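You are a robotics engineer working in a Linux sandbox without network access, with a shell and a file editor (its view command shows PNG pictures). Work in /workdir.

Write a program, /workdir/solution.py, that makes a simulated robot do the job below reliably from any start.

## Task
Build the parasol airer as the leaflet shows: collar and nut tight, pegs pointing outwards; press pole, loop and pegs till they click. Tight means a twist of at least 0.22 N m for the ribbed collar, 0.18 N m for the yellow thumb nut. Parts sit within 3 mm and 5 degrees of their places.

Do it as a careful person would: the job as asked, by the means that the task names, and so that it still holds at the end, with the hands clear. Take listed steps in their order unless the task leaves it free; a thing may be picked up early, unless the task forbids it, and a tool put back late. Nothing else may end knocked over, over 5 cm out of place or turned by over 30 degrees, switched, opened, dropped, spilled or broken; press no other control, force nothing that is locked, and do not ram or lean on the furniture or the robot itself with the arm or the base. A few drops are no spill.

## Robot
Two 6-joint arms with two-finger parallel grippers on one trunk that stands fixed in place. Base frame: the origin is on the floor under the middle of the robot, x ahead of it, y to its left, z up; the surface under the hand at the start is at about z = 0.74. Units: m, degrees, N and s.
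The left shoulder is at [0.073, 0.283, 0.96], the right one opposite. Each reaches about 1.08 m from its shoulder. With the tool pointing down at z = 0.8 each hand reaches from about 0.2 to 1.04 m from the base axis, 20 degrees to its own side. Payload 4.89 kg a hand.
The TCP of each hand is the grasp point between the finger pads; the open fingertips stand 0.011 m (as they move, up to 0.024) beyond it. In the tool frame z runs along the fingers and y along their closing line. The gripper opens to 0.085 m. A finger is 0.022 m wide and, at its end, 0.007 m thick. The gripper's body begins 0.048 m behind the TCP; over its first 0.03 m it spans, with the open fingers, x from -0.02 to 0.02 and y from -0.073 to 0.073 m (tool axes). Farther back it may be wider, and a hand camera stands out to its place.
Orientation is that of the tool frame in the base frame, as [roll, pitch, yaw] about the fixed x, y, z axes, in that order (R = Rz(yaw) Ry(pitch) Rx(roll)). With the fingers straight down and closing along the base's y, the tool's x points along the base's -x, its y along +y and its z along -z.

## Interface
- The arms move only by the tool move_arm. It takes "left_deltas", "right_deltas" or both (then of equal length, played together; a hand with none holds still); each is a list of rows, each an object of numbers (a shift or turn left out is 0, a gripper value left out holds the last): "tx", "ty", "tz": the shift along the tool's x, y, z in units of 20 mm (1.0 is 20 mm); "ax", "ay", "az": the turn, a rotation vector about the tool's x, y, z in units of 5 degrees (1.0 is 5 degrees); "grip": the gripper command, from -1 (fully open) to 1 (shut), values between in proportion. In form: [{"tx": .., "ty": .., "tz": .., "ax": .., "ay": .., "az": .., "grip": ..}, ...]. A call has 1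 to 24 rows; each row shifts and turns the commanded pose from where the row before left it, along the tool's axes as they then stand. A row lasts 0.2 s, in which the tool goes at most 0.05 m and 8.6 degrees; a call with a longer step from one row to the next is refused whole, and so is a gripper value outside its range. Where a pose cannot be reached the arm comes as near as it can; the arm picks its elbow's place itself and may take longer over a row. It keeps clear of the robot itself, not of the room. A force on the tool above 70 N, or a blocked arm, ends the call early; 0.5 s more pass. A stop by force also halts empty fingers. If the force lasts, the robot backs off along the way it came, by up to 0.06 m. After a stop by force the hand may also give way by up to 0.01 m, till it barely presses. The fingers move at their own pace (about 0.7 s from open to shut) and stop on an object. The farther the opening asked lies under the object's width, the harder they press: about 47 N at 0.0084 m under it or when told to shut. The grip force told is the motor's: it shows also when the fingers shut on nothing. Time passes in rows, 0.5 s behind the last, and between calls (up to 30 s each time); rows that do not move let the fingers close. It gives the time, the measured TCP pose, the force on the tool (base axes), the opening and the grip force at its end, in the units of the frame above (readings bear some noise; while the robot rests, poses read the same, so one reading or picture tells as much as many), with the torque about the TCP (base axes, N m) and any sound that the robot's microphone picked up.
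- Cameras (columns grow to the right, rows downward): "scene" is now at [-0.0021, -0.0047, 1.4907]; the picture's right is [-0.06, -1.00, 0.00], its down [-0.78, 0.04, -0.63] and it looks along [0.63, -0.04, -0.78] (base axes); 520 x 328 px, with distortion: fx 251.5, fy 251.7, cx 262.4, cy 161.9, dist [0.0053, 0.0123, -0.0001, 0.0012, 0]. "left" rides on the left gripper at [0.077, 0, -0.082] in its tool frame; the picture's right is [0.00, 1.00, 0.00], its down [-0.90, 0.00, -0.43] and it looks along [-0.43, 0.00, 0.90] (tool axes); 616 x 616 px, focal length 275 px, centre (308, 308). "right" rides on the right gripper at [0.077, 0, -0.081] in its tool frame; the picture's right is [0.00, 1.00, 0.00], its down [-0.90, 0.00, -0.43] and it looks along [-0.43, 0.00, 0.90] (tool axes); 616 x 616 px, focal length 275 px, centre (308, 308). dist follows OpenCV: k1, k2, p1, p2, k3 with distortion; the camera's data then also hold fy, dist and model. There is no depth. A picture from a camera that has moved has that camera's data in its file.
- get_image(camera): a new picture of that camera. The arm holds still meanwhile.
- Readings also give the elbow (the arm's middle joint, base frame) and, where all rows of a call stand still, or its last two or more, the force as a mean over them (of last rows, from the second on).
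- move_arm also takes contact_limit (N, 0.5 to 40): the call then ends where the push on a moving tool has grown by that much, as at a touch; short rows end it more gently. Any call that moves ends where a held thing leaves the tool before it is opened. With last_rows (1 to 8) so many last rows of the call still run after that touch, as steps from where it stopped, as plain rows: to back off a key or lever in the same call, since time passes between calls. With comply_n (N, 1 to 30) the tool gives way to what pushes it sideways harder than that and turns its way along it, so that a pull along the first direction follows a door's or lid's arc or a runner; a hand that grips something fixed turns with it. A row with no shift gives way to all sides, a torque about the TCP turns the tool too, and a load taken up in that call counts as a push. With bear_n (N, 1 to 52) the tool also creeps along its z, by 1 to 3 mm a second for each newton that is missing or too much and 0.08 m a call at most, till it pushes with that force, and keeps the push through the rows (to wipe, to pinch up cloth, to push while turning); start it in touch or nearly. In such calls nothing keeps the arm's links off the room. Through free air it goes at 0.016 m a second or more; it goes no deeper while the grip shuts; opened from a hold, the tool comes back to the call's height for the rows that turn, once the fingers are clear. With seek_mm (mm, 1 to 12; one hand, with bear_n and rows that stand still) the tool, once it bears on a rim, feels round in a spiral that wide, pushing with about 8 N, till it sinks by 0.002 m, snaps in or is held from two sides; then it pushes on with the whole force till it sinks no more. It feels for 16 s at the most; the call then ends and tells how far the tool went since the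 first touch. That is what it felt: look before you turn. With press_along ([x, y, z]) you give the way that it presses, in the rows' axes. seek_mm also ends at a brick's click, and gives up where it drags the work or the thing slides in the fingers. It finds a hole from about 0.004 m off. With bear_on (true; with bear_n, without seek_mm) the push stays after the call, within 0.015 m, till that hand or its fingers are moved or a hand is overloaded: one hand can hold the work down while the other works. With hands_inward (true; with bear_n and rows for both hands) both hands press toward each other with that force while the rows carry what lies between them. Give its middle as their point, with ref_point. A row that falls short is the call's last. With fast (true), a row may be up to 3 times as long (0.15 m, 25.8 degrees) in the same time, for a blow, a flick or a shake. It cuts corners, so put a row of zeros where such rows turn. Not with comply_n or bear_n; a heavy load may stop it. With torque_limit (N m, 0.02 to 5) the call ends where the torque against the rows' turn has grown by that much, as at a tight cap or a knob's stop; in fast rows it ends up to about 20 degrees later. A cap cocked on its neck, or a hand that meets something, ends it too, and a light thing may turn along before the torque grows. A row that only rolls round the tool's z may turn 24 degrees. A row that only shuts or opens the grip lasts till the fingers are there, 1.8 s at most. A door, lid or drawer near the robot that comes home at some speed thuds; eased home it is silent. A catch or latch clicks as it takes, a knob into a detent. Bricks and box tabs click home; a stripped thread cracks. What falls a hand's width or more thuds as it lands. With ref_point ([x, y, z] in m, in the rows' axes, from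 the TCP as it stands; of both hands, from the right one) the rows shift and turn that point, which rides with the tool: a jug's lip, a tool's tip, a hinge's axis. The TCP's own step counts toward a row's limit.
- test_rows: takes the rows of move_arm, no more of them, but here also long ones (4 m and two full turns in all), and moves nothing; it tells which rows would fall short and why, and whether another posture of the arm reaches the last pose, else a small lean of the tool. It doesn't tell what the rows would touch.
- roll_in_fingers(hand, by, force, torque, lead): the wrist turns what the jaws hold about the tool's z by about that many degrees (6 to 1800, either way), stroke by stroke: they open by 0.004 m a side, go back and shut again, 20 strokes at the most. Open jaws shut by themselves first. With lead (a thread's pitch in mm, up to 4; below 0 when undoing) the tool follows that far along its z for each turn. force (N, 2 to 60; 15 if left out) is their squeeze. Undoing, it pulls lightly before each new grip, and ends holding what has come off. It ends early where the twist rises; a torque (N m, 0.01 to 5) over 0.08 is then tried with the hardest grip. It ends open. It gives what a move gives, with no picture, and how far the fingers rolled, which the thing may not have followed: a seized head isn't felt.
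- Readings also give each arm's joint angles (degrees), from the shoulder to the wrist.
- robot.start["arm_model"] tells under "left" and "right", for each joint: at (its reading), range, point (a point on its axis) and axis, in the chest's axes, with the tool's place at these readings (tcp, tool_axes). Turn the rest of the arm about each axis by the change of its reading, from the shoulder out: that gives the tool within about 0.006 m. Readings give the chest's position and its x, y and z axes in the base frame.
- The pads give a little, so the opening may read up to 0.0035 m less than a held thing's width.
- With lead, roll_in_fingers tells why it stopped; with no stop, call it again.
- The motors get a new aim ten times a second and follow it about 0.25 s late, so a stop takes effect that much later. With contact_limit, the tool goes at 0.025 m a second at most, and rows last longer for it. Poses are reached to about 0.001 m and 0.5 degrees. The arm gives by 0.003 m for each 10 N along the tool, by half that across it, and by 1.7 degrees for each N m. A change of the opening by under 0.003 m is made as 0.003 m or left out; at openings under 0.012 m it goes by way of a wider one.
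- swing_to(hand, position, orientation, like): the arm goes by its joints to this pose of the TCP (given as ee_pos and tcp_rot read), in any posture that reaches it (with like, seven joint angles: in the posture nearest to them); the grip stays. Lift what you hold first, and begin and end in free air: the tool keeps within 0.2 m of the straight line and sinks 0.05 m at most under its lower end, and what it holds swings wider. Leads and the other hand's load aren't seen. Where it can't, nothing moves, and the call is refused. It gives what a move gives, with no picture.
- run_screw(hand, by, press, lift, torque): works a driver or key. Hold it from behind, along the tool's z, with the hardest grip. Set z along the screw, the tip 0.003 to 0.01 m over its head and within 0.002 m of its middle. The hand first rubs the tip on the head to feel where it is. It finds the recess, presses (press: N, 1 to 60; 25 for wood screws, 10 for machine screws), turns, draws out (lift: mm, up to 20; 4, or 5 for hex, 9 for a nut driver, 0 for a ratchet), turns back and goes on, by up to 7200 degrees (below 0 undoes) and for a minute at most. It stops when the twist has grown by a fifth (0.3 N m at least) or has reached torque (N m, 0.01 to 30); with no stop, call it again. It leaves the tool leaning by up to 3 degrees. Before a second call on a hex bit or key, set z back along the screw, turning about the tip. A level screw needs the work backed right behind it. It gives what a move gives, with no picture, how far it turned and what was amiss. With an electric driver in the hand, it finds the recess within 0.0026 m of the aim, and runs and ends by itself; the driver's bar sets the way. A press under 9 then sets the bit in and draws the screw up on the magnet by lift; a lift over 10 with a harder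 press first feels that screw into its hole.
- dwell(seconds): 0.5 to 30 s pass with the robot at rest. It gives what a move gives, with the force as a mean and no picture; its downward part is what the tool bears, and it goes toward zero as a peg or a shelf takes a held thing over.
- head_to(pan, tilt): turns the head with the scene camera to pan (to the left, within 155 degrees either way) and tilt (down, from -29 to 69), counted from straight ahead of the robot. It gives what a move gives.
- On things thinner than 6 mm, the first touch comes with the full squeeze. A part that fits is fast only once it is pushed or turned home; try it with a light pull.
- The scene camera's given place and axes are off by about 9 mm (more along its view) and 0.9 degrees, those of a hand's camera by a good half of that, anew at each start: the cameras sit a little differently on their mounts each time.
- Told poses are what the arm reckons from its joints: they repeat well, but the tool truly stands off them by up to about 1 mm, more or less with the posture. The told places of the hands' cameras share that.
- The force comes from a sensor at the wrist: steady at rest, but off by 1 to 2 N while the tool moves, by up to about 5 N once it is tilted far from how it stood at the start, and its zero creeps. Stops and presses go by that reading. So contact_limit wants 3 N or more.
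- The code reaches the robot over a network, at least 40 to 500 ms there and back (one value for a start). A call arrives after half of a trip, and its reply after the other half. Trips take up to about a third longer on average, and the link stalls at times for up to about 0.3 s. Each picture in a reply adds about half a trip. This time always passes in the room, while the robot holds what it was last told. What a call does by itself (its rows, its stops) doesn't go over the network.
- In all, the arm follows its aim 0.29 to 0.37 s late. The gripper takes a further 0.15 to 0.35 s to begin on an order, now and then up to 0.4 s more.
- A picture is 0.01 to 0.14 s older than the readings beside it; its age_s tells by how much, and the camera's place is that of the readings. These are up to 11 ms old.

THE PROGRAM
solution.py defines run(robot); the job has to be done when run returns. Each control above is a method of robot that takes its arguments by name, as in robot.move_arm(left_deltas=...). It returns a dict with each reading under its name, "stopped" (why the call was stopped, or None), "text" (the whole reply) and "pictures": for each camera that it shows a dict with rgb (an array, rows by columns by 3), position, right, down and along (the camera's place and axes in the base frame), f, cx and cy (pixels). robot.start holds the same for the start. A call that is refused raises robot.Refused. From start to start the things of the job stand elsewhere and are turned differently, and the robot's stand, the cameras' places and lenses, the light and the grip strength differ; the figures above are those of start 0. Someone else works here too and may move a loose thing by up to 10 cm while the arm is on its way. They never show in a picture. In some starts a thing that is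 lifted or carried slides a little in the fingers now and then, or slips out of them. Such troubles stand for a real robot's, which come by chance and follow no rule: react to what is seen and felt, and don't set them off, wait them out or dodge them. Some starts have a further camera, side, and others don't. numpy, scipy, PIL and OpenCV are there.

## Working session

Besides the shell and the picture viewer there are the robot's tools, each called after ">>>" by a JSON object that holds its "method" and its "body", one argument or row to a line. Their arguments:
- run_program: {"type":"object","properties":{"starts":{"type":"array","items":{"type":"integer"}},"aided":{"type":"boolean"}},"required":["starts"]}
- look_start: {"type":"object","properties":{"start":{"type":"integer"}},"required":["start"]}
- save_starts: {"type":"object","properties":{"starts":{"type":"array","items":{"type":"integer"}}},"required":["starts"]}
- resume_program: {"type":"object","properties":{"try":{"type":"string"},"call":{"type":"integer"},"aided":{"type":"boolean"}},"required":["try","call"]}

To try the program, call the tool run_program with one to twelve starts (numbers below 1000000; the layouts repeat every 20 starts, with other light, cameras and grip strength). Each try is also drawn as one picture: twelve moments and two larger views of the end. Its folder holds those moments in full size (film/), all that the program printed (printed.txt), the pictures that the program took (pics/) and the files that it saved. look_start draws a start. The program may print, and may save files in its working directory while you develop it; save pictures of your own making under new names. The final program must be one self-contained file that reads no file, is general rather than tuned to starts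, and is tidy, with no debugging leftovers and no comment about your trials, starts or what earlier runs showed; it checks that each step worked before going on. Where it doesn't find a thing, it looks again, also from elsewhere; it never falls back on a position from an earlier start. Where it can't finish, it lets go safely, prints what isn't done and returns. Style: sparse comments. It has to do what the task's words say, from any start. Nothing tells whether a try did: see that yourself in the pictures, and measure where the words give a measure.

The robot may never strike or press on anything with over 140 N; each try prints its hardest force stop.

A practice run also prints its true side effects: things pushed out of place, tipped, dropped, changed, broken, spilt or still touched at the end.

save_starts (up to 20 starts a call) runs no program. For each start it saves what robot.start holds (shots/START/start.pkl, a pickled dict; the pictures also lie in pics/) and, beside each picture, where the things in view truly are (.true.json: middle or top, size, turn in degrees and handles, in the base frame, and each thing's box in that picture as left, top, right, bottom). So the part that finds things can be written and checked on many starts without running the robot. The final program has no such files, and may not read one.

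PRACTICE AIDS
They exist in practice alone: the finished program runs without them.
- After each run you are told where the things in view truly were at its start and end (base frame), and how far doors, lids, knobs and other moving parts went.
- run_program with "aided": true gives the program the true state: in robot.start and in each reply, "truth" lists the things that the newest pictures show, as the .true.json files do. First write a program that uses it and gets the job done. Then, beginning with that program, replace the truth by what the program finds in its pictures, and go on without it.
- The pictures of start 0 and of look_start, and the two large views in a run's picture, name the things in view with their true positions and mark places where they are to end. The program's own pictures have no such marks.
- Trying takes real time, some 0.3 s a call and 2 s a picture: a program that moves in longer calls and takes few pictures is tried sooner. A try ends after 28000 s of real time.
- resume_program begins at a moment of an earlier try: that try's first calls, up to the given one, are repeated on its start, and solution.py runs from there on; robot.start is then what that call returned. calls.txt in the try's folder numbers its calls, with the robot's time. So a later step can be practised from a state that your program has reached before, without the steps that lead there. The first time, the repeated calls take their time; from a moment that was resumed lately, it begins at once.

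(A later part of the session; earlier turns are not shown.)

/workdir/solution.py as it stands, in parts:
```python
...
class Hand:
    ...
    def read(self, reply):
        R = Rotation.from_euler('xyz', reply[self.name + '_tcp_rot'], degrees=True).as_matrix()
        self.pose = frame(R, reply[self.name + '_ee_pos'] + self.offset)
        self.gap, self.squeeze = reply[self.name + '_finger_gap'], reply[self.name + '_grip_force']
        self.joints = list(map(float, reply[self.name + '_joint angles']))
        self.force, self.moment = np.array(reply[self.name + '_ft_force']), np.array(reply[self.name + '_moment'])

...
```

>>> {"method": "run_program", "body": {
  "starts": [118,103,121,124,127,130]
}}

```text
start 118: the program ran to its end; ended at 1740 s after 766 calls; force stops 0; side effects: none; picture: runs/054_start118/film.png
truly, at the start (base frame, m): drip dish middle [0.768, -0.301, 0.758], turned 75.0 degrees; dish gasket middle [0.535, -0.335, 0.761], turned -90.0 degrees; slotted hub middle [0.564, -0.121, 0.76], turned -45.0 degrees; airer arm middle [0.554, 0.379, 0.755], turned -85.0 degrees; airer arm middle [0.675, 0.335, 0.77], turned 0.0 degrees; airer arm middle [0.675, 0.298, 0.77], turned 0.0 degrees; airer arm middle [0.675, 0.261, 0.77], turned 0.0 degrees; airer arm middle [0.675, 0.224, 0.77], turned 0.0 degrees; airer arm middle [0.675, 0.187, 0.77], turned 0.0 degrees; clamp disc middle [0.467, -0.24, 0.761], turned -90.0 degrees; ribbed collar middle [0.633, -0.217, 0.757], turned -178.0 degrees; six-sided pole middle [0.47, 0.007, 0.769], turned 99.0 degrees; clip-on peg middle [0.48, 0.297, 0.756], turned -52.0 degrees; clip-on peg middle [0.614, 0.388, 0.756], turned 84.0 degrees; clip-on peg middle [0.566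, 0.269, 0.756], turned 133.0 degrees; clip-on peg middle [0.517, 0.294, 0.755], turned -40.0 degrees
truly, at the end (base frame, m): drip dish middle [0.636, 0.01, 0.776], turned 75.0 degrees; dish gasket middle [0.637, 0.01, 0.772], turned -92.0 degrees; slotted hub middle [0.636, 0.01, 0.914], turned -32.0 degrees; airer arm middle [0.573, 0.05, 0.927], turned 147.0 degrees; airer arm middle [0.632, -0.065, 0.927], turned -93.0 degrees; airer arm middle [0.57, -0.025, 0.927], turned -152.0 degrees; airer arm middle [0.699, -0.03, 0.927], turned -33.0 degrees; airer arm middle [0.703, 0.043, 0.927], turned 27.0 degrees; airer arm middle [0.64, 0.084, 0.927], turned 87.0 degrees; clamp disc middle [0.637, 0.009, 0.941], turned -103.0 degrees; ribbed collar middle [0.636, 0.01, 0.783], turned 166.0 degrees; six-sided pole middle [0.636, 0.01, 0.87], turned -32.0 degrees; clip-on peg middle [0.512, -0.05, 0.911], turned -152.0 degrees; clip-on peg middle [0.749, -0.068, 0.911], turned -34.0 degrees; clip-on peg middle [0.522, 0.087, 0.911], turned 148.0 degrees; clip-on peg middle [0.648, 0.146, 0.911], turned 87.0 degrees
Hitch: the peg is not where it was
Hitch: the peg slipped in the fingers

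start 103: the program ran to its end; ended at 1668 s after 654 calls; force stops 0; side effects: none; picture: runs/054_start103/film.png
truly, at the start (base frame, m): drip dish middle [0.67, -0.285, 0.758], turned -90.0 degrees; dish gasket middle [0.535, -0.335, 0.761], turned -90.0 degrees; slotted hub middle [0.475, -0.155, 0.76], turned -90.0 degrees; airer arm middle [0.675, 0.372, 0.77], turned 0.0 degrees; airer arm middle [0.675, 0.335, 0.77], turned 0.0 degrees; airer arm middle [0.568, 0.263, 0.755], turned 90.0 degrees; airer arm middle [0.675, 0.261, 0.77], turned 0.0 degrees; airer arm middle [0.675, 0.224, 0.77], turned 0.0 degrees; airer arm middle [0.675, 0.187, 0.77], turned 0.0 degrees; clamp disc middle [0.467, -0.24, 0.761], turned -90.0 degrees; ribbed collar middle [0.634, -0.152, 0.757], turned -34.0 degrees; six-sided pole middle [0.47, 0.007, 0.769], turned 97.0 degrees; clip-on peg middle [0.515, 0.378, 0.756], turned -175.0 degrees; clip-on peg middle [0.445, 0.362, 0.756], turned 20.0 degrees; clip-on peg middle [0.527, 0.298, 0.795], turned -180.0 degrees; clip-on peg middle [0.482, 0.255, 0.756], turned -133.0 degrees
truly, at the end (base frame, m): drip dish middle [0.637, 0.009, 0.776], turned -98.0 degrees; dish gasket middle [0.638, 0.009, 0.772], turned -95.0 degrees; slotted hub middle [0.637, 0.009, 0.914], turned -97.0 degrees; airer arm middle [0.706, 0.038, 0.927], turned 23.0 degrees; airer arm middle [0.628, -0.065, 0.927], turned -96.0 degrees; airer arm middle [0.577, 0.053, 0.927], turned 144.0 degrees; airer arm middle [0.645, 0.083, 0.927], turned 83.0 degrees; airer arm middle [0.696, -0.036, 0.927], turned -37.0 degrees; airer arm middle [0.569, -0.022, 0.927], turned -155.0 degrees; clamp disc middle [0.638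, 0.01, 0.941], turned -99.0 degrees; ribbed collar middle [0.637, 0.009, 0.783], turned -39.0 degrees; six-sided pole middle [0.637, 0.009, 0.87], turned -36.0 degrees; clip-on peg middle [0.529, 0.094, 0.911], turned 145.0 degrees; clip-on peg middle [0.765, 0.058, 0.911], turned 23.0 degrees; clip-on peg middle [0.743, -0.077, 0.911], turned -38.0 degrees; clip-on peg middle [0.657, 0.144, 0.911], turned 82.0 degrees

start 121: the program ran to its end; ended at 1705 s after 714 calls; force stops 0; side effects: none; picture: runs/054_start121/film.png
truly, at the start (base frame, m): drip dish middle [0.77, -0.285, 0.758], turned -90.0 degrees; dish gasket middle [0.635, -0.335, 0.761], turned -90.0 degrees; slotted hub middle [0.601, -0.162, 0.76], turned -164.0 degrees; airer arm middle [0.547, 0.236, 0.755], turned 74.0 degrees; airer arm middle [0.775, 0.335, 0.77], turned 0.0 degrees; airer arm middle [0.775, 0.298, 0.77], turned 0.0 degrees; airer arm middle [0.775, 0.261, 0.77], turned 0.0 degrees; airer arm middle [0.677, 0.22, 0.761], turned -92.0 degrees; airer arm middle [0.815, 0.157, 0.756], turned -174.0 degrees; clamp disc middle [0.567, -0.24, 0.761], turned -90.0 degrees; ribbed collar middle [0.805, -0.123, 0.757], turned 66.0 degrees; six-sided pole middle [0.57, 0.007, 0.769], turned 97.0 degrees; clip-on peg middle [0.84, 0.218, 0.756], turned -1.0 degrees; clip-on peg middle [0.545, 0.386, 0.756], turned -144.0 degrees; clip-on peg middle [0.678, 0.321, 0.762], turned -125.0 degrees; clip-on peg middle [0.627, 0.26, 0.795], turned -180.0 degrees
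truly, at the end (base frame, m): drip dish middle [0.734, 0.01, 0.776], turned -88.0 degrees; dish gasket middle [0.735, 0.01, 0.772], turned -95.0 degrees; slotted hub middle [0.734, 0.01, 0.914], turned -156.0 degrees; airer arm middle [0.743, 0.085, 0.927], turned 84.0 degrees; airer arm middle [0.803, 0.041, 0.927], turned 25.0 degrees; airer arm middle [0.726, -0.064, 0.927], turned -96.0 degrees; airer arm middle [0.795, -0.033, 0.927], turned -35.0 degrees; airer arm middle [0.675, 0.055, 0.927], turned 142.0 degrees; airer arm middle [0.667, -0.021, 0.927], turned -156.0 degrees; clamp disc middle [0.734, 0.011, 0.941], turned -100.0 degrees; ribbed collar middle [0.735, 0.01, 0.783], turned 57.0 degrees; six-sided pole middle [0.735, 0.01, 0.87], turned -35.0 degrees; clip-on peg middle [0.862, 0.063, 0.911], turned 24.0 degrees; clip-on peg middle [0.628, 0.097, 0.911], turned 143.0 degrees; clip-on peg middle [0.608, -0.042, 0.911], turned -156.0 degrees; clip-on peg middle [0.715, -0.126, 0.911], turned -97.0 degrees
Hitch: the gasket is not held as it was
Hitch: the arm is not where it was

start 124: the program ran to its end; ended at 1850 s after 771 calls; force stops 0; side effects: none; picture: runs/054_start124/film.png
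truly, at the start (base frame, m): drip dish middle [0.77, -0.385, 0.758], turned -90.0 degrees; dish gasket middle [0.635, -0.435, 0.761], turned -90.0 degrees; slotted hub middle [0.575, -0.255, 0.76], turned -90.0 degrees; airer arm middle [0.775, 0.272, 0.77], turned 0.0 degrees; airer arm middle [0.775, 0.235, 0.77], turned 0.0 degrees; airer arm middle [0.775, 0.198, 0.77], turned 0.0 degrees; airer arm middle [0.775, 0.161, 0.77], turned 0.0 degrees; airer arm middle [0.566, 0.151, 0.755], turned 109.0 degrees; airer arm middle [0.775, 0.087, 0.77], turned 0.0 degrees; clamp disc middle [0.567, -0.34, 0.761], turned -90.0 degrees; ribbed collar middle [0.695, -0.231, 0.757], turned 15.0 degrees; six-sided pole middle [0.57, -0.093, 0.769], turned 97.0 degrees; clip-on peg middle [0.672, 0.196, 0.754], turned 48.0 degrees; clip-on peg middle [0.627, 0.236, 0.795], turned -180.0 degrees; clip-on peg middle [0.678, 0.27, 0.756], turned -164.0 degrees; clip-on peg middle [0.602, 0.128, 0.757], turned -26.0 degrees
truly, at the end (base frame, m): drip dish middle [0.736, -0.091, 0.776], turned -96.0 degrees; dish gasket middle [0.737, -0.09, 0.772], turned -93.0 degrees; slotted hub middle [0.736, -0.09, 0.914], turned -92.0 degrees; airer arm middle [0.67, -0.125, 0.927], turned -152.0 degrees; airer arm middle [0.739, -0.015, 0.927], turned 87.0 degrees; airer arm middle [0.802, -0.056, 0.927], turned 26.0 degrees; airer arm middle [0.733, -0.165, 0.927], turned -93.0 degrees; airer arm middle [0.673, -0.049, 0.927], turned 147.0 degrees; airer arm middle [0.799, -0.129, 0.927], turned -32.0 degrees; clamp disc middle [0.736, -0.09, 0.941], turned -103.0 degrees; ribbed collar middle [0.736, -0.09, 0.783], turned 4.0 degrees; six-sided pole middle [0.736, -0.09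, 0.87], turned -33.0 degrees; clip-on peg middle [0.623, -0.012, 0.911], turned 147.0 degrees; clip-on peg middle [0.726, -0.227, 0.912], turned -93.0 degrees; clip-on peg middle [0.861, -0.032, 0.911], turned 29.0 degrees; clip-on peg middle [0.746, 0.047, 0.911], turned 88.0 degrees
Hitch: the dish slipped in the fingers
Hitch: the peg is not where it was
Hitch: the fingers met something on their way in
Hitch: the peg lies the other way round

start 127: the program ran to its end; ended at 1714 s after 672 calls; force stops 0; side effects: none; picture: runs/054_start127/film.png
truly, at the start (base frame, m): drip dish middle [0.824, -0.255, 0.758], turned 9.0 degrees; dish gasket middle [0.635, -0.285, 0.761], turned -90.0 degrees; slotted hub middle [0.665, -0.191, 0.76], turned 176.0 degrees; airer arm middle [0.775, 0.422, 0.77], turned 0.0 degrees; airer arm middle [0.775, 0.385, 0.77], turned 0.0 degrees; airer arm middle [0.775, 0.348, 0.77], turned 0.0 degrees; airer arm middle [0.775, 0.311, 0.77], turned 0.0 degrees; airer arm middle [0.588, 0.287, 0.755], turned 92.0 degrees; airer arm middle [0.783, 0.236, 0.755], turned -80.0 degrees; clamp disc middle [0.567, -0.19, 0.761], turned -90.0 degrees; ribbed collar middle [0.67, -0.103, 0.757], turned -171.0 degrees; six-sided pole middle [0.57, 0.057, 0.769], turned 98.0 degrees; clip-on peg middle [0.627, 0.424, 0.795], turned -180.0 degrees; clip-on peg middle [0.627, 0.386, 0.795], turned -180.0 degrees; clip-on peg middle [0.677, 0.355, 0.756], turned -12.0 degrees; clip-on peg middle [0.668, 0.404, 0.756], turned -5.0 degrees
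truly, at the end (base frame, m): drip dish middle [0.737, 0.061, 0.776], turned 3.0 degrees; dish gasket middle [0.739, 0.061, 0.772], turned -94.0 degrees; slotted hub middle [0.738, 0.061, 0.914], turned 146.0 degrees; airer arm middle [0.8, 0.019, 0.927], turned -35.0 degrees; airer arm middle [0.732, -0.014, 0.927], turned -95.0 degrees; airer arm middle [0.805, 0.093, 0.927], turned 26.0 degrees; airer arm middle [0.671, 0.027, 0.927], turned -153.0 degrees; airer arm middle [0.676, 0.103, 0.927], turned 145.0 degrees; airer arm middle [0.743, 0.135, 0.927], turned 86.0 degrees; clamp disc middle [0.738, 0.06, 0.941], turned -104.0 degrees; ribbed collar middle [0.738, 0.061, 0.783], turned 173.0 degrees; six-sided pole middle [0.738, 0.061, 0.87], turned 27.0 degrees; clip-on peg middle [0.723, -0.076, 0.911], turned -94.0 degrees; clip-on peg middle [0.614, 0.002, 0.911], turned -153.0 degrees; clip-on peg middle [0.751, 0.197, 0.911], turned 87.0 degrees; clip-on peg middle [0.85, -0.021, 0.911], turned -34.0 degrees

start 130: the program ran to its end; ended at 1576 s after 650 calls; force stops 0; side effects: none; picture: runs/054_start130/film.png
truly, at the start (base frame, m): drip dish middle [0.77, -0.235, 0.758], turned -90.0 degrees; dish gasket middle [0.635, -0.285, 0.761], turned -90.0 degrees; slotted hub middle [0.731, -0.089, 0.76], turned 91.0 degrees; airer arm middle [0.586, 0.362, 0.755], turned -158.0 degrees; airer arm middle [0.744, 0.426, 0.768], turned 15.0 degrees; airer arm middle [0.679, 0.253, 0.755], turned 98.0 degrees; airer arm middle [0.835, 0.348, 0.762], turned -14.0 degrees; airer arm middle [0.775, 0.274, 0.77], turned 0.0 degrees; airer arm middle [0.797, 0.169, 0.755], turned 139.0 degrees; clamp disc middle [0.567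, -0.19, 0.761], turned -90.0 degrees; ribbed collar middle [0.64, -0.195, 0.757], turned -90.0 degrees; six-sided pole middle [0.57, 0.057, 0.769], turned 98.0 degrees; clip-on peg middle [0.84, 0.403, 0.756], turned -168.0 degrees; clip-on peg middle [0.572, 0.29, 0.756], turned 160.0 degrees; clip-on peg middle [0.627, 0.348, 0.795], turned -180.0 degrees; clip-on peg middle [0.627, 0.31, 0.795], turned -180.0 degrees
truly, at the end (base frame, m): drip dish middle [0.736, 0.063, 0.776], turned -99.0 degrees; dish gasket middle [0.737, 0.063, 0.772], turned -95.0 degrees; slotted hub middle [0.737, 0.062, 0.914], turned 84.0 degrees; airer arm middle [0.675, 0.105, 0.927], turned 145.0 degrees; airer arm middle [0.669, 0.031, 0.927], turned -155.0 degrees; airer arm middle [0.728, -0.012, 0.927], turned -97.0 degrees; airer arm middle [0.744, 0.137, 0.927], turned 84.0 degrees; airer arm middle [0.805, 0.093, 0.927], turned 24.0 degrees; airer arm middle [0.799, 0.021, 0.927], turned -33.0 degrees; clamp disc middle [0.736, 0.062, 0.941], turned -111.0 degrees; ribbed collar middle [0.737, 0.062, 0.783], turned -109.0 degrees; six-sided pole middle [0.737, 0.062, 0.87], turned 25.0 degrees; clip-on peg middle [0.85, -0.018, 0.912], turned -35.0 degrees; clip-on peg middle [0.627, 0.145, 0.911], turned 146.0 degrees; clip-on peg middle [0.863, 0.115, 0.911], turned 24.0 degrees; clip-on peg middle [0.611, 0.008, 0.911], turned -155.0 degrees
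```

```bash
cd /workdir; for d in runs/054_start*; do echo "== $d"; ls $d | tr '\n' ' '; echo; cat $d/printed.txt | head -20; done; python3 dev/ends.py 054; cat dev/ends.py
```

```text
== runs/054_start103
calls.txt film film.png pics printed.txt solution.py 
== runs/054_start118
calls.txt film film.png pics printed.txt solution.py 
Hitch: the peg is not where it was
Hitch: the peg slipped in the fingers
== runs/054_start121
calls.txt film film.png pics printed.txt solution.py 
Hitch: the gasket is not held as it was
Hitch: the arm is not where it was
== runs/054_start124
calls.txt film film.png pics printed.txt solution.py 
Hitch: the dish slipped in the fingers
Hitch: the peg is not where it was
Hitch: the fingers met something on their way in
Hitch: the peg lies the other way round
== runs/054_start127
calls.txt film film.png pics printed.txt solution.py 
== runs/054_start130
calls.txt film film.png pics printed.txt solution.py 
import cv2,glob,sys,numpy as np
ims=[]
for d in sorted(glob.glob('/workdir/runs/%s_start*'%sys.argv[1])):
    f=sorted(glob.glob(d+'/pics/*.png'))[-2:]
    i=np.ascontiguousarray(cv2.imread(f[0])[::-1,::-1])[130:600,70:540]
    ims.append(cv2.putText(i.copy(),d[-8:],(5,20),0,.7,(0,255,255),2))
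ims+=[ims[0]*0]*(-len(ims)%3)
cv2.imwrite('/workdir/pics/a.png',np.vstack([np.hstack(ims[k:k+3]) for k in range(0,len(ims),3)]))
```

View /workdir/pics/a.png

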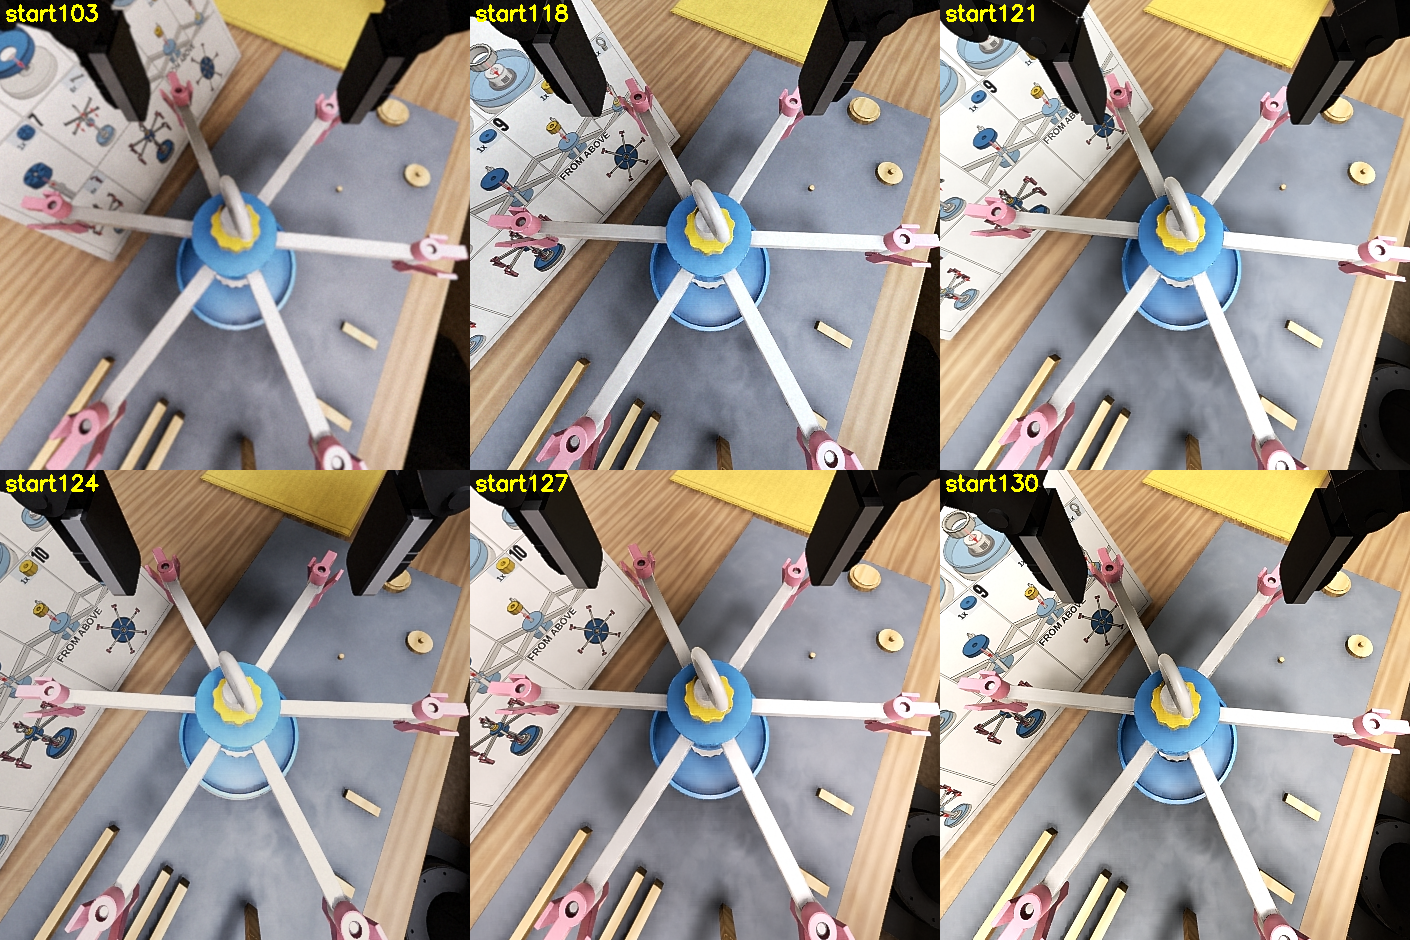

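```bash
cd /workdir; head -5 runs/054_start103/calls.txt | cut -c1-300; grep -n -i -E "roll_in|torque|click" runs/054_start103/calls.txt | cut -c1-220 | head -40; grep -n -E "TIGHT|click|tight" solution.py | cut -c1-200
```

```text
1 2.1 s move_arm
2 2.4 s get_image
3 2.8 s get_image
4 5.3 s move_arm
5 5.5 s get_image
88:88 276.2 s roll_in_fingers
90:90 301.2 s roll_in_fingers
322:322 885.5 s roll_in_fingers
324:324 956.9 s roll_in_fingers
326:326 995.6 s roll_in_fingers
1139:        """Whether the straight way is free; near its ends a way may be as tight as they are."""
1229:        self.clicked, self.spot, self.failed, self.cleared, self.checked = False, None, [], [], set()
1249:        self.clicked |= 'snap' in reply['text']
1335:        self.clicked |= 'snap' in reply['text']
1627:        """Finds the widest opening that leaves room about the fingers, and adds a cost for tightness."""
2174:        """Pushes straight down, harder step by step, until there is a click; seat is the tool's height there, and the
2179:            if self.clicked or hand.force[2] - free > (stall if height > 0.0045 else most) or height < -0.007:
2187:        return self.clicked or (self.height(hand, goal) < JOINTS[hand.load.kind].on and not self.strays(hand, goal) and not tipped)
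2202:        if not self.clicked and (not self.is_on(hand, goal) or reach > 3):
2206:            if not self.clicked and self.height(hand, goal) < 2.5 and self.strays(hand, goal):
2209:        if self.clicked:
2234:        seat, self.clicked = inv(hold.part.host.pose) @ hold.part.pose, False
2248:                if not self.clicked:
2257:    def count_in(self, thing, clicked):
2258:        thing.home = clicked if thing.kind in CLICKS else thing.kind not in ('gasket', *THREADS)
2265:        self.count_in(thing, self.clicked)
2267:        if not self.clicked and thing.kind != 'gasket' and not self.sits(thing, [self.snap(hand)]):
2299:            self.tighten(thing)
2321:        """Presses a part that has not clicked yet with shut fingertips."""
2323:        self.clicked = False
2326:        if not self.clicked:
2328:            print(f'The {thing.kind} sits in its place and was pressed hard, but no click was heard.')
2330:    def tighten(self, thing):
2347:        tight = snug and self.wring(hand, twist, width, hold.opening)
2349:        if not tight:
2351:            raise Trouble(f'the {thing.kind} is not tight')
```

```bash
cd /workdir; grep -n -E "open\(|pickle|truth|imwrite|imread|np\.load|np\.save|TODO|XXX|debug|log\(|import " solution.py | cut -c1-160; echo ---; grep -n "print(" solution.py | cut -c1-200; echo ---; grep -n "#" solution.py | cut -c1-200; echo ---; python3 -m pyflakes solution.py 2>&1 | head
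```

```text
2:import contextlib
3:import copy
4:import itertools
5:import re
7:import cv2
8:import numpy as np
9:from scipy import ndimage
10:from scipy.spatial import ConvexHull, cKDTree
11:from scipy.spatial.transform import Rotation
---
2328:            print(f'The {thing.kind} sits in its place and was pressed hard, but no click was heard.')
2579:                print(f'Hitch: {trouble}')
2590:                print(f'Not done: {kind} ({short} of {KIT[kind]})')
2598:        print(f'Nothing is done: {trouble}')
---
17:# ---------------------------------------------------------------- poses (4 x 4 matrices)
100:# ---------------------------------------------------------------- the arms
169:# ---------------------------------------------------------------- shapes
318:# ---------------------------------------------------------------- the kit (mm; z is up when a part is fitted)
401:# ---------------------------------------------------------------- the gripper
444:# ---------------------------------------------------------------- pictures
536:# ---------------------------------------------------------------- fitting shapes to edges
691:# ---------------------------------------------------------------- colours
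735:# ---------------------------------------------------------------- finding loose parts
1012:# ---------------------------------------------------------------- moving the hands
1125:    BERTHS = ((0.008, 0.018), (0.008, 0.008), (0.004, 0.004), (0.004, 0.004))  # for small moves and for sweeping ones
1350:# ---------------------------------------------------------------- getting to know the table
1512:# ---------------------------------------------------------------- ways to hold the parts
1583:                    if thing.kind == 'loop':  # fingertips ride over round wire unless they reach well past its middle
1733:# ---------------------------------------------------------------- planning how to take a part
1759:        if thing.kind == 'gasket' and abs(thing.pose[2, 2]) < 0.98:  # it may be wedged, and a light grip would slide off
1907:# ---------------------------------------------------------------- picking, passing and laying down
2070:# ---------------------------------------------------------------- putting the airer together
2096:CLICKS = dict(pole=(0, 0, 0.2055), loop=(0, 0, 0.0468), peg=(0.002, 0, 0.012))  # where to press each
2097:THREADS = dict(collar=(2, 0.38), nut=(1.25, 0.32))  # pitch in mm, twist in N m
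2098:THREAD_START = 6.2  # mm over the seat
2099:PIN_LENGTH = 9.5  # mm; an arm held by the wrong end stands on its pin
2344:        if snug and thing.pose[2, 3] > seat + 0.003:  # too early: the thread may be crossed
2425:# ---------------------------------------------------------------- the job
---
python3.13: No module named pyflakes
```

```bash
cd /workdir; sed -n 1,16p solution.py; sed -n 2165,2425p solution.py
```

```text
"""Builds the parasol airer: finds each part with the hand cameras, regrips it if need be, fits it and checks it."""
import contextlib
import copy
import itertools
import re

import cv2
import numpy as np
from scipy import ndimage
from scipy.spatial import ConvexHull, cKDTree
from scipy.spatial.transform import Rotation

MM = 0.001
X, Y, Z = np.eye(3)


        heights = [joint.hover - 5]
        while heights[-1] > -5:
            heights.append(heights[-1] - (2 if heights[-1] < joint.lead + 3 else 4))
        self.play({hand: [up(z) @ T for z in heights[1:]]}, contact_limit=7)

    def bear(self, hand, poses, **options):
        self.play({hand: poses}, bear_n=10, press_along=(-hand.aim[2, :3]).tolist(), **options)

    def press(self, hand, seat, stall=48, most=48):
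        """Pushes straight down, harder step by step, until there is a click; seat is the tool's height there, and the
        push ends at the stall force while the tool is well above it."""
        start, free = hand.aim, hand.force[2]
        for depth in range(3, 39, 3):
            height = hand.pose[2, 3] - seat
            if self.clicked or hand.force[2] - free > (stall if height > 0.0045 else most) or height < -0.007:
                break
            if self.play({hand: [up(1.5 - depth) @ start, up(-depth) @ start]})['stopped']:
                break
        self.rest(hand)

    def is_on(self, hand, goal):
        tipped = hand.load.kind == 'arm' and angle(hand.held()[0].pose[:3, 2], Z) > 7
        return self.clicked or (self.height(hand, goal) < JOINTS[hand.load.kind].on and not self.strays(hand, goal) and not tipped)

    def feel_on(self, hand, goal, reach):
        """Feels for the place with a part that bears on its rim."""
        kind = hand.load.kind
        self.bear(hand, [hand.aim] * 3)
        if not self.is_on(hand, goal):
            self.bear(hand, [hand.aim] * 2, seek_mm=reach)
        if kind in ('pole', 'hub', 'arm') and not self.is_on(hand, goal) and not self.strays(hand, goal):
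            self.bear(hand, [about(turn(Z, a), goal[:3, 3]) @ hand.aim for a in (2, 4, 6, 3, 0, -2, -4, -6, -3, 0)])
        if self.is_on(hand, goal) and kind not in CLICKS:
            self.line(hand, up(-3 - max(self.height(hand, goal), 0)) @ hand.aim, step=0.002, contact_limit=7)

    def press_peg(self, hand, goal, reach, stall):
        """Finds the pin with a peg and presses it on; says whether it is down on it."""
        if not self.clicked and (not self.is_on(hand, goal) or reach > 3):
            before = self.height(hand, goal)
            self.bear(hand, [hand.aim] * 2, seek_mm=reach)
            stall = 30 if self.height(hand, goal) < before - 2 else stall
            if not self.clicked and self.height(hand, goal) < 2.5 and self.strays(hand, goal):
                return False
        self.press(hand, (goal @ inv(hand.load.pose))[2, 3], stall, 36)
        if self.clicked:
            return True
        held, _ = self.see_load(hand, doubt=2)
        return self.height(hand, goal) < 3 and angle(held.pose[:3, 2], Z) < 8

    def start_gasket(self, hand, goal):
        """Sets the lightly held gasket on the boss; if it catches on the rim it tips, and is moved to its high side."""
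        T, before = goal @ inv(hand.load.pose), hand.held()[0].pose[:3, 2]
        self.line(hand, up(30) @ T, step=0.004)
        for height in (23.5, 21.5, 19.5):
            self.line(hand, up(height) @ T, step=0.002)
            axis = self.see_load(hand, doubt=2)[0].pose[:3, 2]
            lean = (axis - before) * (1, 1, 0)
            if angle(axis, Z) > 14:
                self.line(hand, up(55) @ T, step=0.004)
                self.see_load(hand, doubt=2)
                raise Trouble('the gasket does not go onto its place')
            if norm(lean) > 0.06:
                T, before = shift(-1.2 * MM * unit(lean)) @ T, axis
                self.line(hand, up(height) @ T, step=0.001)
        return goal

    def insert(self, hold):
        """Brings the held part onto its place, feeling for it if need be; returns its pose there."""
        hand, kind = hold.hand, hold.part.kind
        seat, self.clicked = inv(hold.part.host.pose) @ hold.part.pose, False
        for reach, stall in ((2.5, 17), (4, 23), (5, 30)):
            goal = self.hover(hold, seat)
            if kind == 'gasket':
                return self.start_gasket(hand, goal)
            self.lower(hand, goal)
            if kind == 'arm' and abs(self.height(hand, goal) - PIN_LENGTH) < 1.5:
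                self.line(hand, up(25) @ hand.pose, step=0.008)
                hand.load = hand.load.at(hand.load.pose @ REVERSED[kind])
                raise Trouble('the arm is held the wrong way round')
            if kind != 'peg' and not self.is_on(hand, goal):
                self.feel_on(hand, goal, reach)
            if kind in ('pole', 'loop') and self.is_on(hand, goal):
                self.press(hand, (goal @ inv(hand.load.pose))[2, 3], stall)
                if not self.clicked:
                    self.see_load(hand, doubt=2)
            if self.press_peg(hand, goal, reach, stall) if kind == 'peg' else self.is_on(hand, goal):
                dragged = shift(self.drift(hand, goal) * self.strays(hand, goal))
                self.move_all(dragged, self.built)
                return dragged @ up(THREAD_START if kind in THREADS else 0) @ goal
            self.line(hand, up(JOINTS[kind].hover - self.height(hand, goal)) @ hand.pose, step=0.008)
        raise Trouble(f'the {kind} does not go onto its place')

    def count_in(self, thing, clicked):
        thing.home = clicked if thing.kind in CLICKS else thing.kind not in ('gasket', *THREADS)
        self.built.append(thing)

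    def add(self, holds):
        hold = self.fetch(holds)
        with self.trying(hold) as hand:
            thing = Thing(hold.part.kind, self.insert(hold))
        self.count_in(thing, self.clicked)
        self.back_off(hand, hold.opening)
        if not self.clicked and thing.kind != 'gasket' and not self.sits(thing, [self.snap(hand)]):
            self.confirm(thing)

    def confirm(self, thing):
        if not self.sits(thing, self.views_of(thing.middle, CLOSE_VIEWS, 0.2, 3)):
            self.built.remove(thing)
            self.spot = thing.middle
            raise Trouble(f'the {thing.kind} did not stay in its place')

    def sits(self, thing, views):
        """Whether the views show a part where it was put; a peg may have swung aside with its arm."""
        play = 3 if thing.kind == 'peg' else 1
        turns = (1, 2.5, 2) if thing.kind == 'arm' else (1, 1, dict(nut=12, hub=3).get(thing.kind, 1))
        seen = best_fit(views, thing, slack((play, play, 1), turns, thing.pose), self.things(thing), thing.pose[:3, 3])
        return seen.support > 0.35 and norm((seen.pose - thing.pose)[:3, 3] / (play, play, 1)) < 0.004 and angle(seen.pose[:3, 2], Z) < 7

    def reach(self, thing, grasps, plays):
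        """Brings open fingers about a part of the airer."""
        room, self.spot = Room(self.things(thing), self.board), thing.middle
        holds = [Hold(hand, g, thing, room, plays, g.cost + 2 * norm(hand.pose[:3, 3] - thing.middle)) for hand in self.hands for g in grasps]
        for hold in best_holds(self.wary(holds), 1):
            with self.trying(hold) as hand:
                self.come_to(hold)
                self.approach(hand, hold.tool)
            return hold
        raise Trouble(f'the {thing.kind} is out of reach')

    def send_home(self, thing):
        self.spot = thing.middle
        if thing.kind == 'gasket':
            self.push_gasket(thing)
        elif thing.kind in THREADS:
            self.tighten(thing)
        else:
            self.push_top(thing)
        thing.home = True

    def push_gasket(self, gasket):
        """Slides the gasket down the foot's boss with the fingertips, across it and across again."""
        hand, gap = self.right, 0.046
        for yaw in (90, 0):
            T = pointing_down(gasket.pose[:3, 3] + (4.7 * MM + fingertip(gap)) * Z, yaw)
            self.make_room(hand, T)
            self.travel(hand, up(45) @ T, gap)
            self.line(hand, up(-18) @ T, step=0.003, contact_limit=35)
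            height = (hand.pose[2, 3] - T[2, 3]) / MM
            self.line(hand, up(45) @ T, step=0.012)
            if abs(height) > 3:
                self.built.remove(gasket)
                raise Trouble('the gasket does not lie on the dish')
        if not self.sits(gasket, [self.snap(hand)]):
            self.confirm(gasket)

    def push_top(self, thing):
        """Presses a part that has not clicked yet with shut fingertips."""
        hold = self.reach(thing, pinches([np.array(CLICKS[thing.kind]) / MM + 5 * Z], Y, 0, (0,), spins=range(0, 180, 45)), (0,))
        self.clicked = False
        self.press(hold.hand, hold.tool[2, 3] - 0.005)
        self.back_off(hold.hand)
        if not self.clicked:
            self.confirm(thing)
            print(f'The {thing.kind} sits in its place and was pressed hard, but no click was heard.')

    def tighten(self, thing):
        pitch, twist = THREADS[thing.kind]
        joint, width = JOINTS[thing.kind], FITTING[thing.kind][0].width
        seat = (self.fitted(joint.host)[0].pose @ joint.seat)[2, 3]
        hold = self.reach(thing, across(width / MM, 2 * thing.shape.middle[2] / MM, (2.5,), 30), (14, 10))
        hand = hold.hand

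        def roll(degrees, torque):
            reply = self.call('roll_in_fingers', hand=hand.name, by=degrees, lead=pitch * np.sign(degrees), torque=torque, force=20)
            self.rest(hand)
            turns = np.sign(degrees) * abs(float(re.search(r'fingers rolled: (\S+)', reply['text'])[1])) / 360
            thing.pose[2, 3] = max(thing.pose[2, 3] - turns * pitch * MM, seat)
            return 'stopped' in reply['text']
        snug = any(roll(1500, 0.07) for _ in range(6))
        if snug and thing.pose[2, 3] > seat + 0.003:  # too early: the thread may be crossed
            roll(-400, 0.5)
            snug = any(roll(1500, 0.07) for _ in range(6))
        tight = snug and self.wring(hand, twist, width, hold.opening)
        self.back_off(hand, hold.opening)
        if not tight:
            self.confirm(thing)
            raise Trouble(f'the {thing.kind} is not tight')
        early, thing.pose[2, 3] = thing.pose[2, 3] > seat + 0.003, seat
        if early:
            self.confirm(thing)

    def wring(self, hand, twist, width, opening):
        """Turns on in small steps until the wrist feels the twist; says whether it did."""
        for _ in range(4):
            self.line(hand, hand.aim @ turn(Z, min(hand.arm.solve(hand.aim)['roll'] - 20, 0)))
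            free = hand.moment[2]
            self.grip(hand, 0)
            if abs(hand.gap - width) > 0.006:
                break
            while hand.arm.solve(hand.aim)['roll'] > -150:
                felt = hand.moment[2] - free
                if felt > twist:
                    return True
                self.play({hand: [hand.aim @ turn(Z, np.clip((twist - felt) / 0.08, 1.5, 4))]})
            self.grip(hand, opening)
        return False

    def pegs_on(self, arm):
        return [t for t in self.fitted('peg') if norm(t.pose[:3, 3] - apply(arm.pose, 0.108 * X)) < 0.03]

    def see_arms(self):
        """Measures how the arms stand, and from their roots how the hub does; returns the arms that are there."""
        hub, found = self.fitted('hub')[0], []
        views = self.views_of(apply(hub.pose, 0.03 * Z), ((-60, 12), (60, 12), (0, 12), *CLOSE_VIEWS), 0.2, 2)
        if len(views) < 2:
            raise Trouble('the arms cannot be seen')
        top = self.fitted('arm', 'peg')
        star = best_fit(views, hub.carrying(top), slack((1, 1, 0.1), (0.01, 0.01, 6)), self.things(hub, *top), limit=80)
        self.move_all(star.pose @ inv(hub.pose), self.built if apart(star.pose, hub.pose)[1] > 7 else top)
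        for arm, _ in itertools.product(self.fitted('arm'), range(2)):
            group, pitch = [arm, *self.pegs_on(arm)], 0.4 if self.fitted('nut') else 2
            seen = best_fit(views, arm, slack((0.5, 0.8, 0.4), (0.1, pitch, 3), arm.pose), self.things(*group), arm.pose[:3, 3])
            if seen.support > 0.3:
                self.move_all(seen.pose @ inv(arm.pose), group)
                found += [] if arm in found else [arm]
        if len(found) == KIT['arm']:
            roots = apply(inv(hub.pose), np.array([arm.pose[:3, 3] for arm in found]))
            spin = np.mean([wrap(heading(root), 60) for root in roots - roots.mean(0)])
            self.move_all(about(turn(Z, spin), hub.middle), self.fitted('pole', 'hub'))
        return found

    def skew(self, arm):
        return wrap(heading(self.fitted('hub')[0].pose[:3, :3].T @ arm.pose[:3, 0]), 60)

    def straighten(self, arm):
        """Turns an arm in its slot by closing the fingers lightly where it should stand."""
        group, back = [arm, *self.pegs_on(arm)], about(turn(Z, -self.skew(arm)), arm.pose[:3, 3])
        hand = self.reach(arm, pinches([(80, 0, 5.75)], Y, 10, (4,), TILTS), (40, 30)).hand
        seen = best_fit([self.snap(hand)], arm, slack((0.1, 1.5, 0.2), 0.1, arm.pose), self.things(*group))
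        place = shift((seen.middle - arm.middle) * (1, 1, 0) * (seen.support > 0.35)) @ back @ hand.aim
        self.line(hand, place)
        self.grip(hand, 0.0105)
        for _ in range(4):
            lag = (place - hand.pose)[:3, 3] * (1, 1, 0)
            if norm(lag) > 0.6 * MM:
                self.play({hand: [shift(0.8 * lag) @ hand.aim] * 2})
        self.rest(hand)
        self.move_all(back, group)
        self.back_off(hand, 0.03)

    def straighten_arms(self):
        """Sets right the arms that the nut or the pegs have dragged round."""
        for _ in range(3):
            crooked = [arm for arm in self.see_arms() if abs(self.skew(arm)) > 2]
            for arm in crooked:
                self.straighten(arm)
            if not crooked:
                return


# ---------------------------------------------------------------- the job
```

```bash
cd /workdir; sed -n 2425,2601p solution.py; for d in runs/053_start11[2357] runs/054_start*; do cmp $d/solution.py solution.py && echo "$d same; $(grep -c -E 'no click|Not done' $d/printed.txt) warnings; $(grep -c Hitch $d/printed.txt) hitches"; done
```

```text
# ---------------------------------------------------------------- the job

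ORDER = ('dish', 'gasket', 'collar', 'pole', 'hub', 'arm', 'disc', 'nut', 'loop', 'peg')
MOST_ASIDES = 32


class Job(Airer):
    def __init__(self, robot):
        super().__init__(robot)
        self.asides, self.troubled = 0, False

    def canopy(self, kind):
        """The arms, or the pegs, as they will stand in the end."""
        seat = JOINTS['arm'].seat @ (JOINTS['peg'].seat if kind == 'peg' else np.eye(4))
        return [Thing(kind, self.fitted('hub')[0].pose @ turn(Z, spin) @ seat) for spin in range(0, 360, 60)]

    def will_be_covered(self, thing, kind):
        """Whether the arms, or the pegs, will make a loose part harder to take."""
        if kind not in thing.covered:
            gone = [t for t in self.loose if ORDER.index(t.kind) <= ORDER.index(thing.kind)]
            thing.covered[kind] = (norm((thing.middle - self.built[0].middle)[:2]) < 0.33 and
                                   self.hardship(thing, self.canopy(kind), gone) > min(self.hardship(thing, [], gone) + 0.6, 5))
        return thing.covered[kind]

    def is_low(self, thing):
        return apply(inv(self.board.pose) @ thing.pose, thing.shape.hull)[:, 2].min() < 0.02

    def nudge(self, thing, limit=np.inf, without=()):
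        """Pushes a thing to where it is easier to take; says whether it did."""
        touch = self.is_low(thing) and self.asides < MOST_ASIDES and self.pushing(thing, limit, without)
        if touch:
            self.asides += 1
            self.push(*touch)
            self.look_again(thing.middle)
        return bool(touch)

    def carry_out(self, holds):
        """Fits a part or lays it aside, unless its grasp is so poor that a push is better."""
        pick = holds[0]
        if pick.cost > 2.4 and pick.grasp not in FITTING[pick.part.kind] and self.nudge(pick.part, pick.cost - 0.7):
            return
        if isinstance(holds[-1].part, Place):
            self.add(holds)
        else:
            self.asides += 1
            self.cleared.append(pick.part.middle)
            self.lay_down(self.fetch(holds))
            self.look_again(self.spot)

    def untangle(self, thing):
        """Pulls a thing out from among those that touch it, or else pushes them all along; says whether it did."""
        tangled, spot = self.neighbours(thing, 0.004), thing.middle
        holds = tangled and self.aside(thing, tangled)
        touch = tangled and not holds and self.pushing(thing, np.inf, self.loose, tangled)
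        if holds:
            self.pick(holds[0])
            self.loose = [t for t in self.loose if t not in tangled]
            self.lay_down(holds[1])
            self.look_again(self.spot)
        elif touch:
            self.push(*touch)
            for other in tangled:
                other.pose = shift(thing.middle - spot) @ other.pose
        else:
            return False
        self.asides += 1
        self.look_again(spot if holds else thing.middle)
        return True

    def remove(self, thing, kind, depth=2):
        """Fits a loose thing if its turn has come, else lays it aside, clears its way or pushes it out; says whether it did."""
        holds = (thing.kind == kind and self.plan([thing], self.places(kind))) or (self.asides < MOST_ASIDES and self.aside(thing))
        if holds:
            self.carry_out(holds)
            return True
        return self.asides < MOST_ASIDES and (
            (depth > 0 and any(self.remove(other, kind, depth - 1) for other in self.blockers(thing)))
            or self.nudge(thing, without=self.loose)
            or (depth > 0 and self.is_low(thing)
                and (any(self.remove(other, kind, 0) for other in self.neighbours(thing, 0.05)[:3]) or self.untangle(thing))))

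    def adopt(self, things):
        """Counts one of the things as fitted if it is seen to sit in a free place; says whether one does."""
        for thing, place in itertools.product(things, self.places(things[0].kind)):
            off = (thing.pose - place.pose)[:3, 3]
            sideways, height = dict(peg=(11, 7.5), gasket=(1.5, 27)).get(thing.kind, (3, min(JOINTS[thing.kind].on, 8)))
            if norm(off[:2]) < sideways * MM and abs(off[2]) < height * MM and apart(thing.pose, place.pose)[1] < 9:
                self.loose.remove(thing)
                self.count_in(Thing(thing.kind, shift(off * Z) @ place.pose if thing.kind in THREADS else place.pose), False)
                return True
        return False

    def step(self, kind):
        """Fits one part of a kind, or moves one thing to that end."""
        if not any(t.kind == kind and is_sure(t) for t in self.loose):
            self.search([kind])
        things = [t for t in self.loose if t.kind == kind]
        things = [t for t in things if is_sure(t)] or things
        if not things:
            raise Missing(f'no {kind} is to be seen')
        if self.adopt(things):
            return
        if KIT[kind] > 1 and self.asides < MOST_ASIDES / 2:
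            urgent = [t for t in self.loose if self.will_be_covered(t, kind)]
            urgent.sort(key=lambda t: (t.kind == kind, norm(t.middle - self.built[0].middle)))
            if any(self.remove(thing, kind) for thing in urgent):
                return
        holds = self.plan(things, self.places(kind))
        if holds:
            self.carry_out(holds)
        elif not any(self.remove(thing, kind) for thing in things):
            self.spot = things[0].middle
            raise Trouble(f'there is no way to take the {kind}')

    def check_arms(self):
        seen = self.see_arms()
        for arm in self.fitted('arm'):
            if arm not in seen:
                self.confirm(arm)

    def work(self):
        """Does the next piece of the job; says whether there was one."""
        for kind in ORDER:
            for thing in [t for t in self.fitted(kind) if not t.home]:
                self.send_home(thing)
                return True
            if len(self.fitted(kind)) < KIT[kind]:
                self.checked.discard(kind)
                self.step(kind)
                return True
            if kind in ('arm', 'nut', 'peg') and kind not in self.checked:
                self.check_arms() if kind == 'arm' else self.straighten_arms()
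                self.checked.add(kind)
                return True
        return False

    def recover(self):
        for spot in self.free_hands():
            if spot is not None:
                self.look_again(spot, 0.26 if norm((spot - self.built[0].middle)[:2]) < 0.2 else 0.1)
        self.search([kind for kind in KIT if KIT[kind] > sum(t.kind == kind for t in self.built + self.loose)])

    def build(self):
        troubles, best = 0, 0
        with contextlib.suppress(Trouble):
            self.search(('arm', 'peg'))
        while troubles < 12:
            try:
                if self.troubled:
                    self.recover()
                    self.troubled = False
                if not self.work():
                    return
            except Exception as trouble:
                print(f'Hitch: {trouble}')
                self.troubled, done = True, sum(t.home for t in self.built)
                troubles, best = getattr(trouble, 'weight', 1) + (0 if done > best else troubles), max(best, done)

    def leave(self):
        for tidy in (self.free_hands, lambda: self.make_room(self.left), lambda: self.make_room(self.right)):
            with contextlib.suppress(Trouble):
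                tidy()
        for kind in ORDER:
            short = KIT[kind] - sum(t.home for t in self.fitted(kind))
            if short:
                print(f'Not done: {kind} ({short} of {KIT[kind]})')


def run(robot):
    job = Job(robot)
    try:
        job.survey()
    except Trouble as trouble:
        print(f'Nothing is done: {trouble}')
        return
    job.build()
    job.leave()
runs/053_start112 same; 0 warnings; 0 hitches
runs/053_start113 same; 0 warnings; 1 hitches
runs/053_start115 same; 0 warnings; 1 hitches
runs/053_start117 same; 0 warnings; 1 hitches
runs/054_start103 same; 0 warnings; 0 hitches
runs/054_start118 same; 0 warnings; 2 hitches
runs/054_start121 same; 0 warnings; 2 hitches
runs/054_start124 same; 0 warnings; 4 hitches
runs/054_start127 same; 0 warnings; 0 hitches
runs/054_start130 same; 0 warnings; 0 hitches
```

View /workdir/runs/054_start124/film.png

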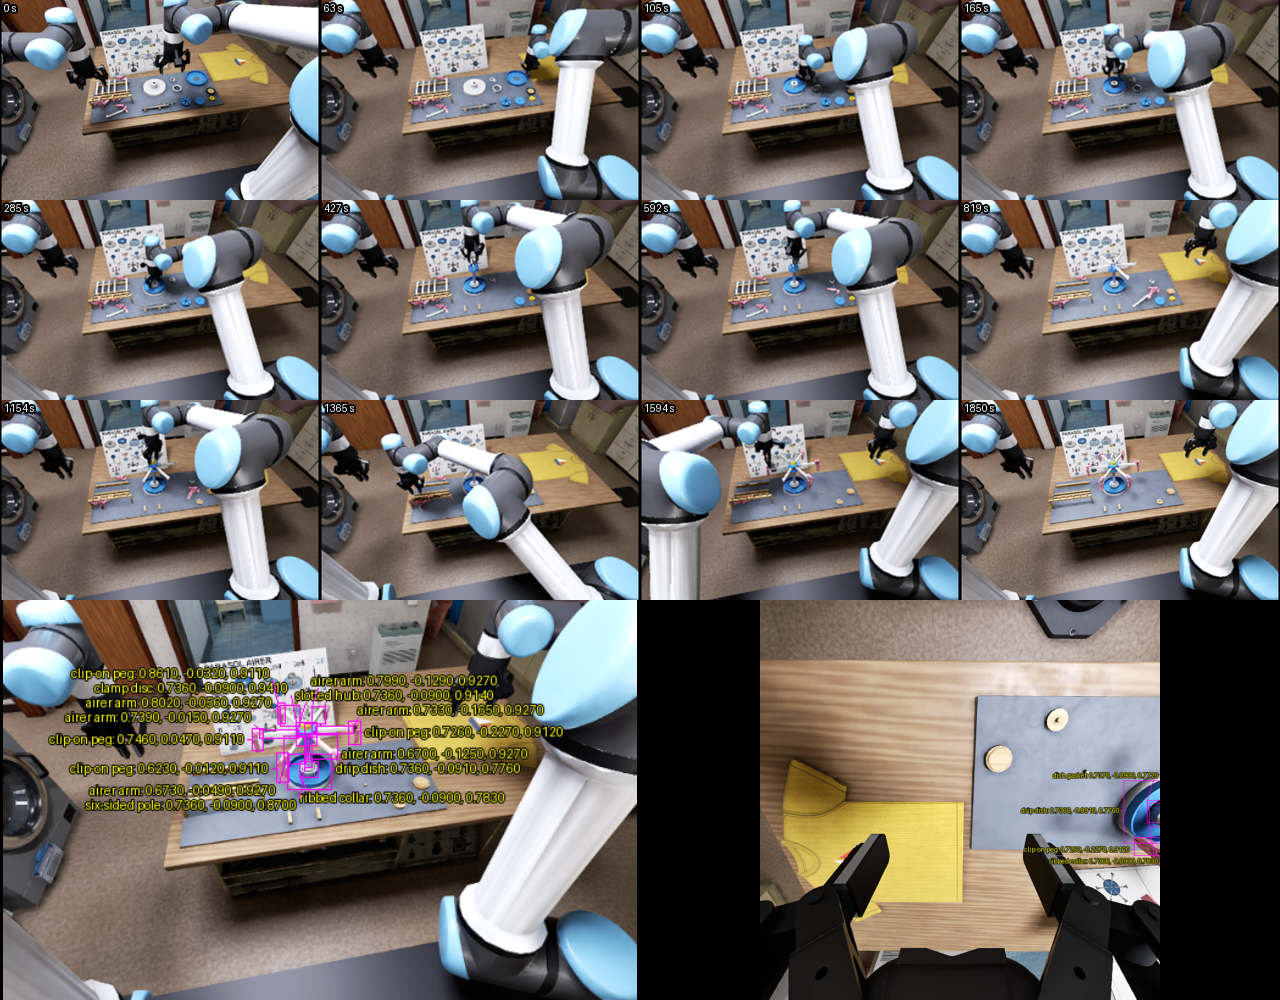

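```bash
cd /workdir; cat runs/053_start11[2357]/printed.txt; cmp solution.py solution_052.py && python3 -c "import ast;ast.parse(open('solution.py').read());print('final file ok')"
```

```text
Hitch: the fingers did not close on the arm
Hitch: the dish is not where it was
Hitch: the peg is not where it was
final file ok
```

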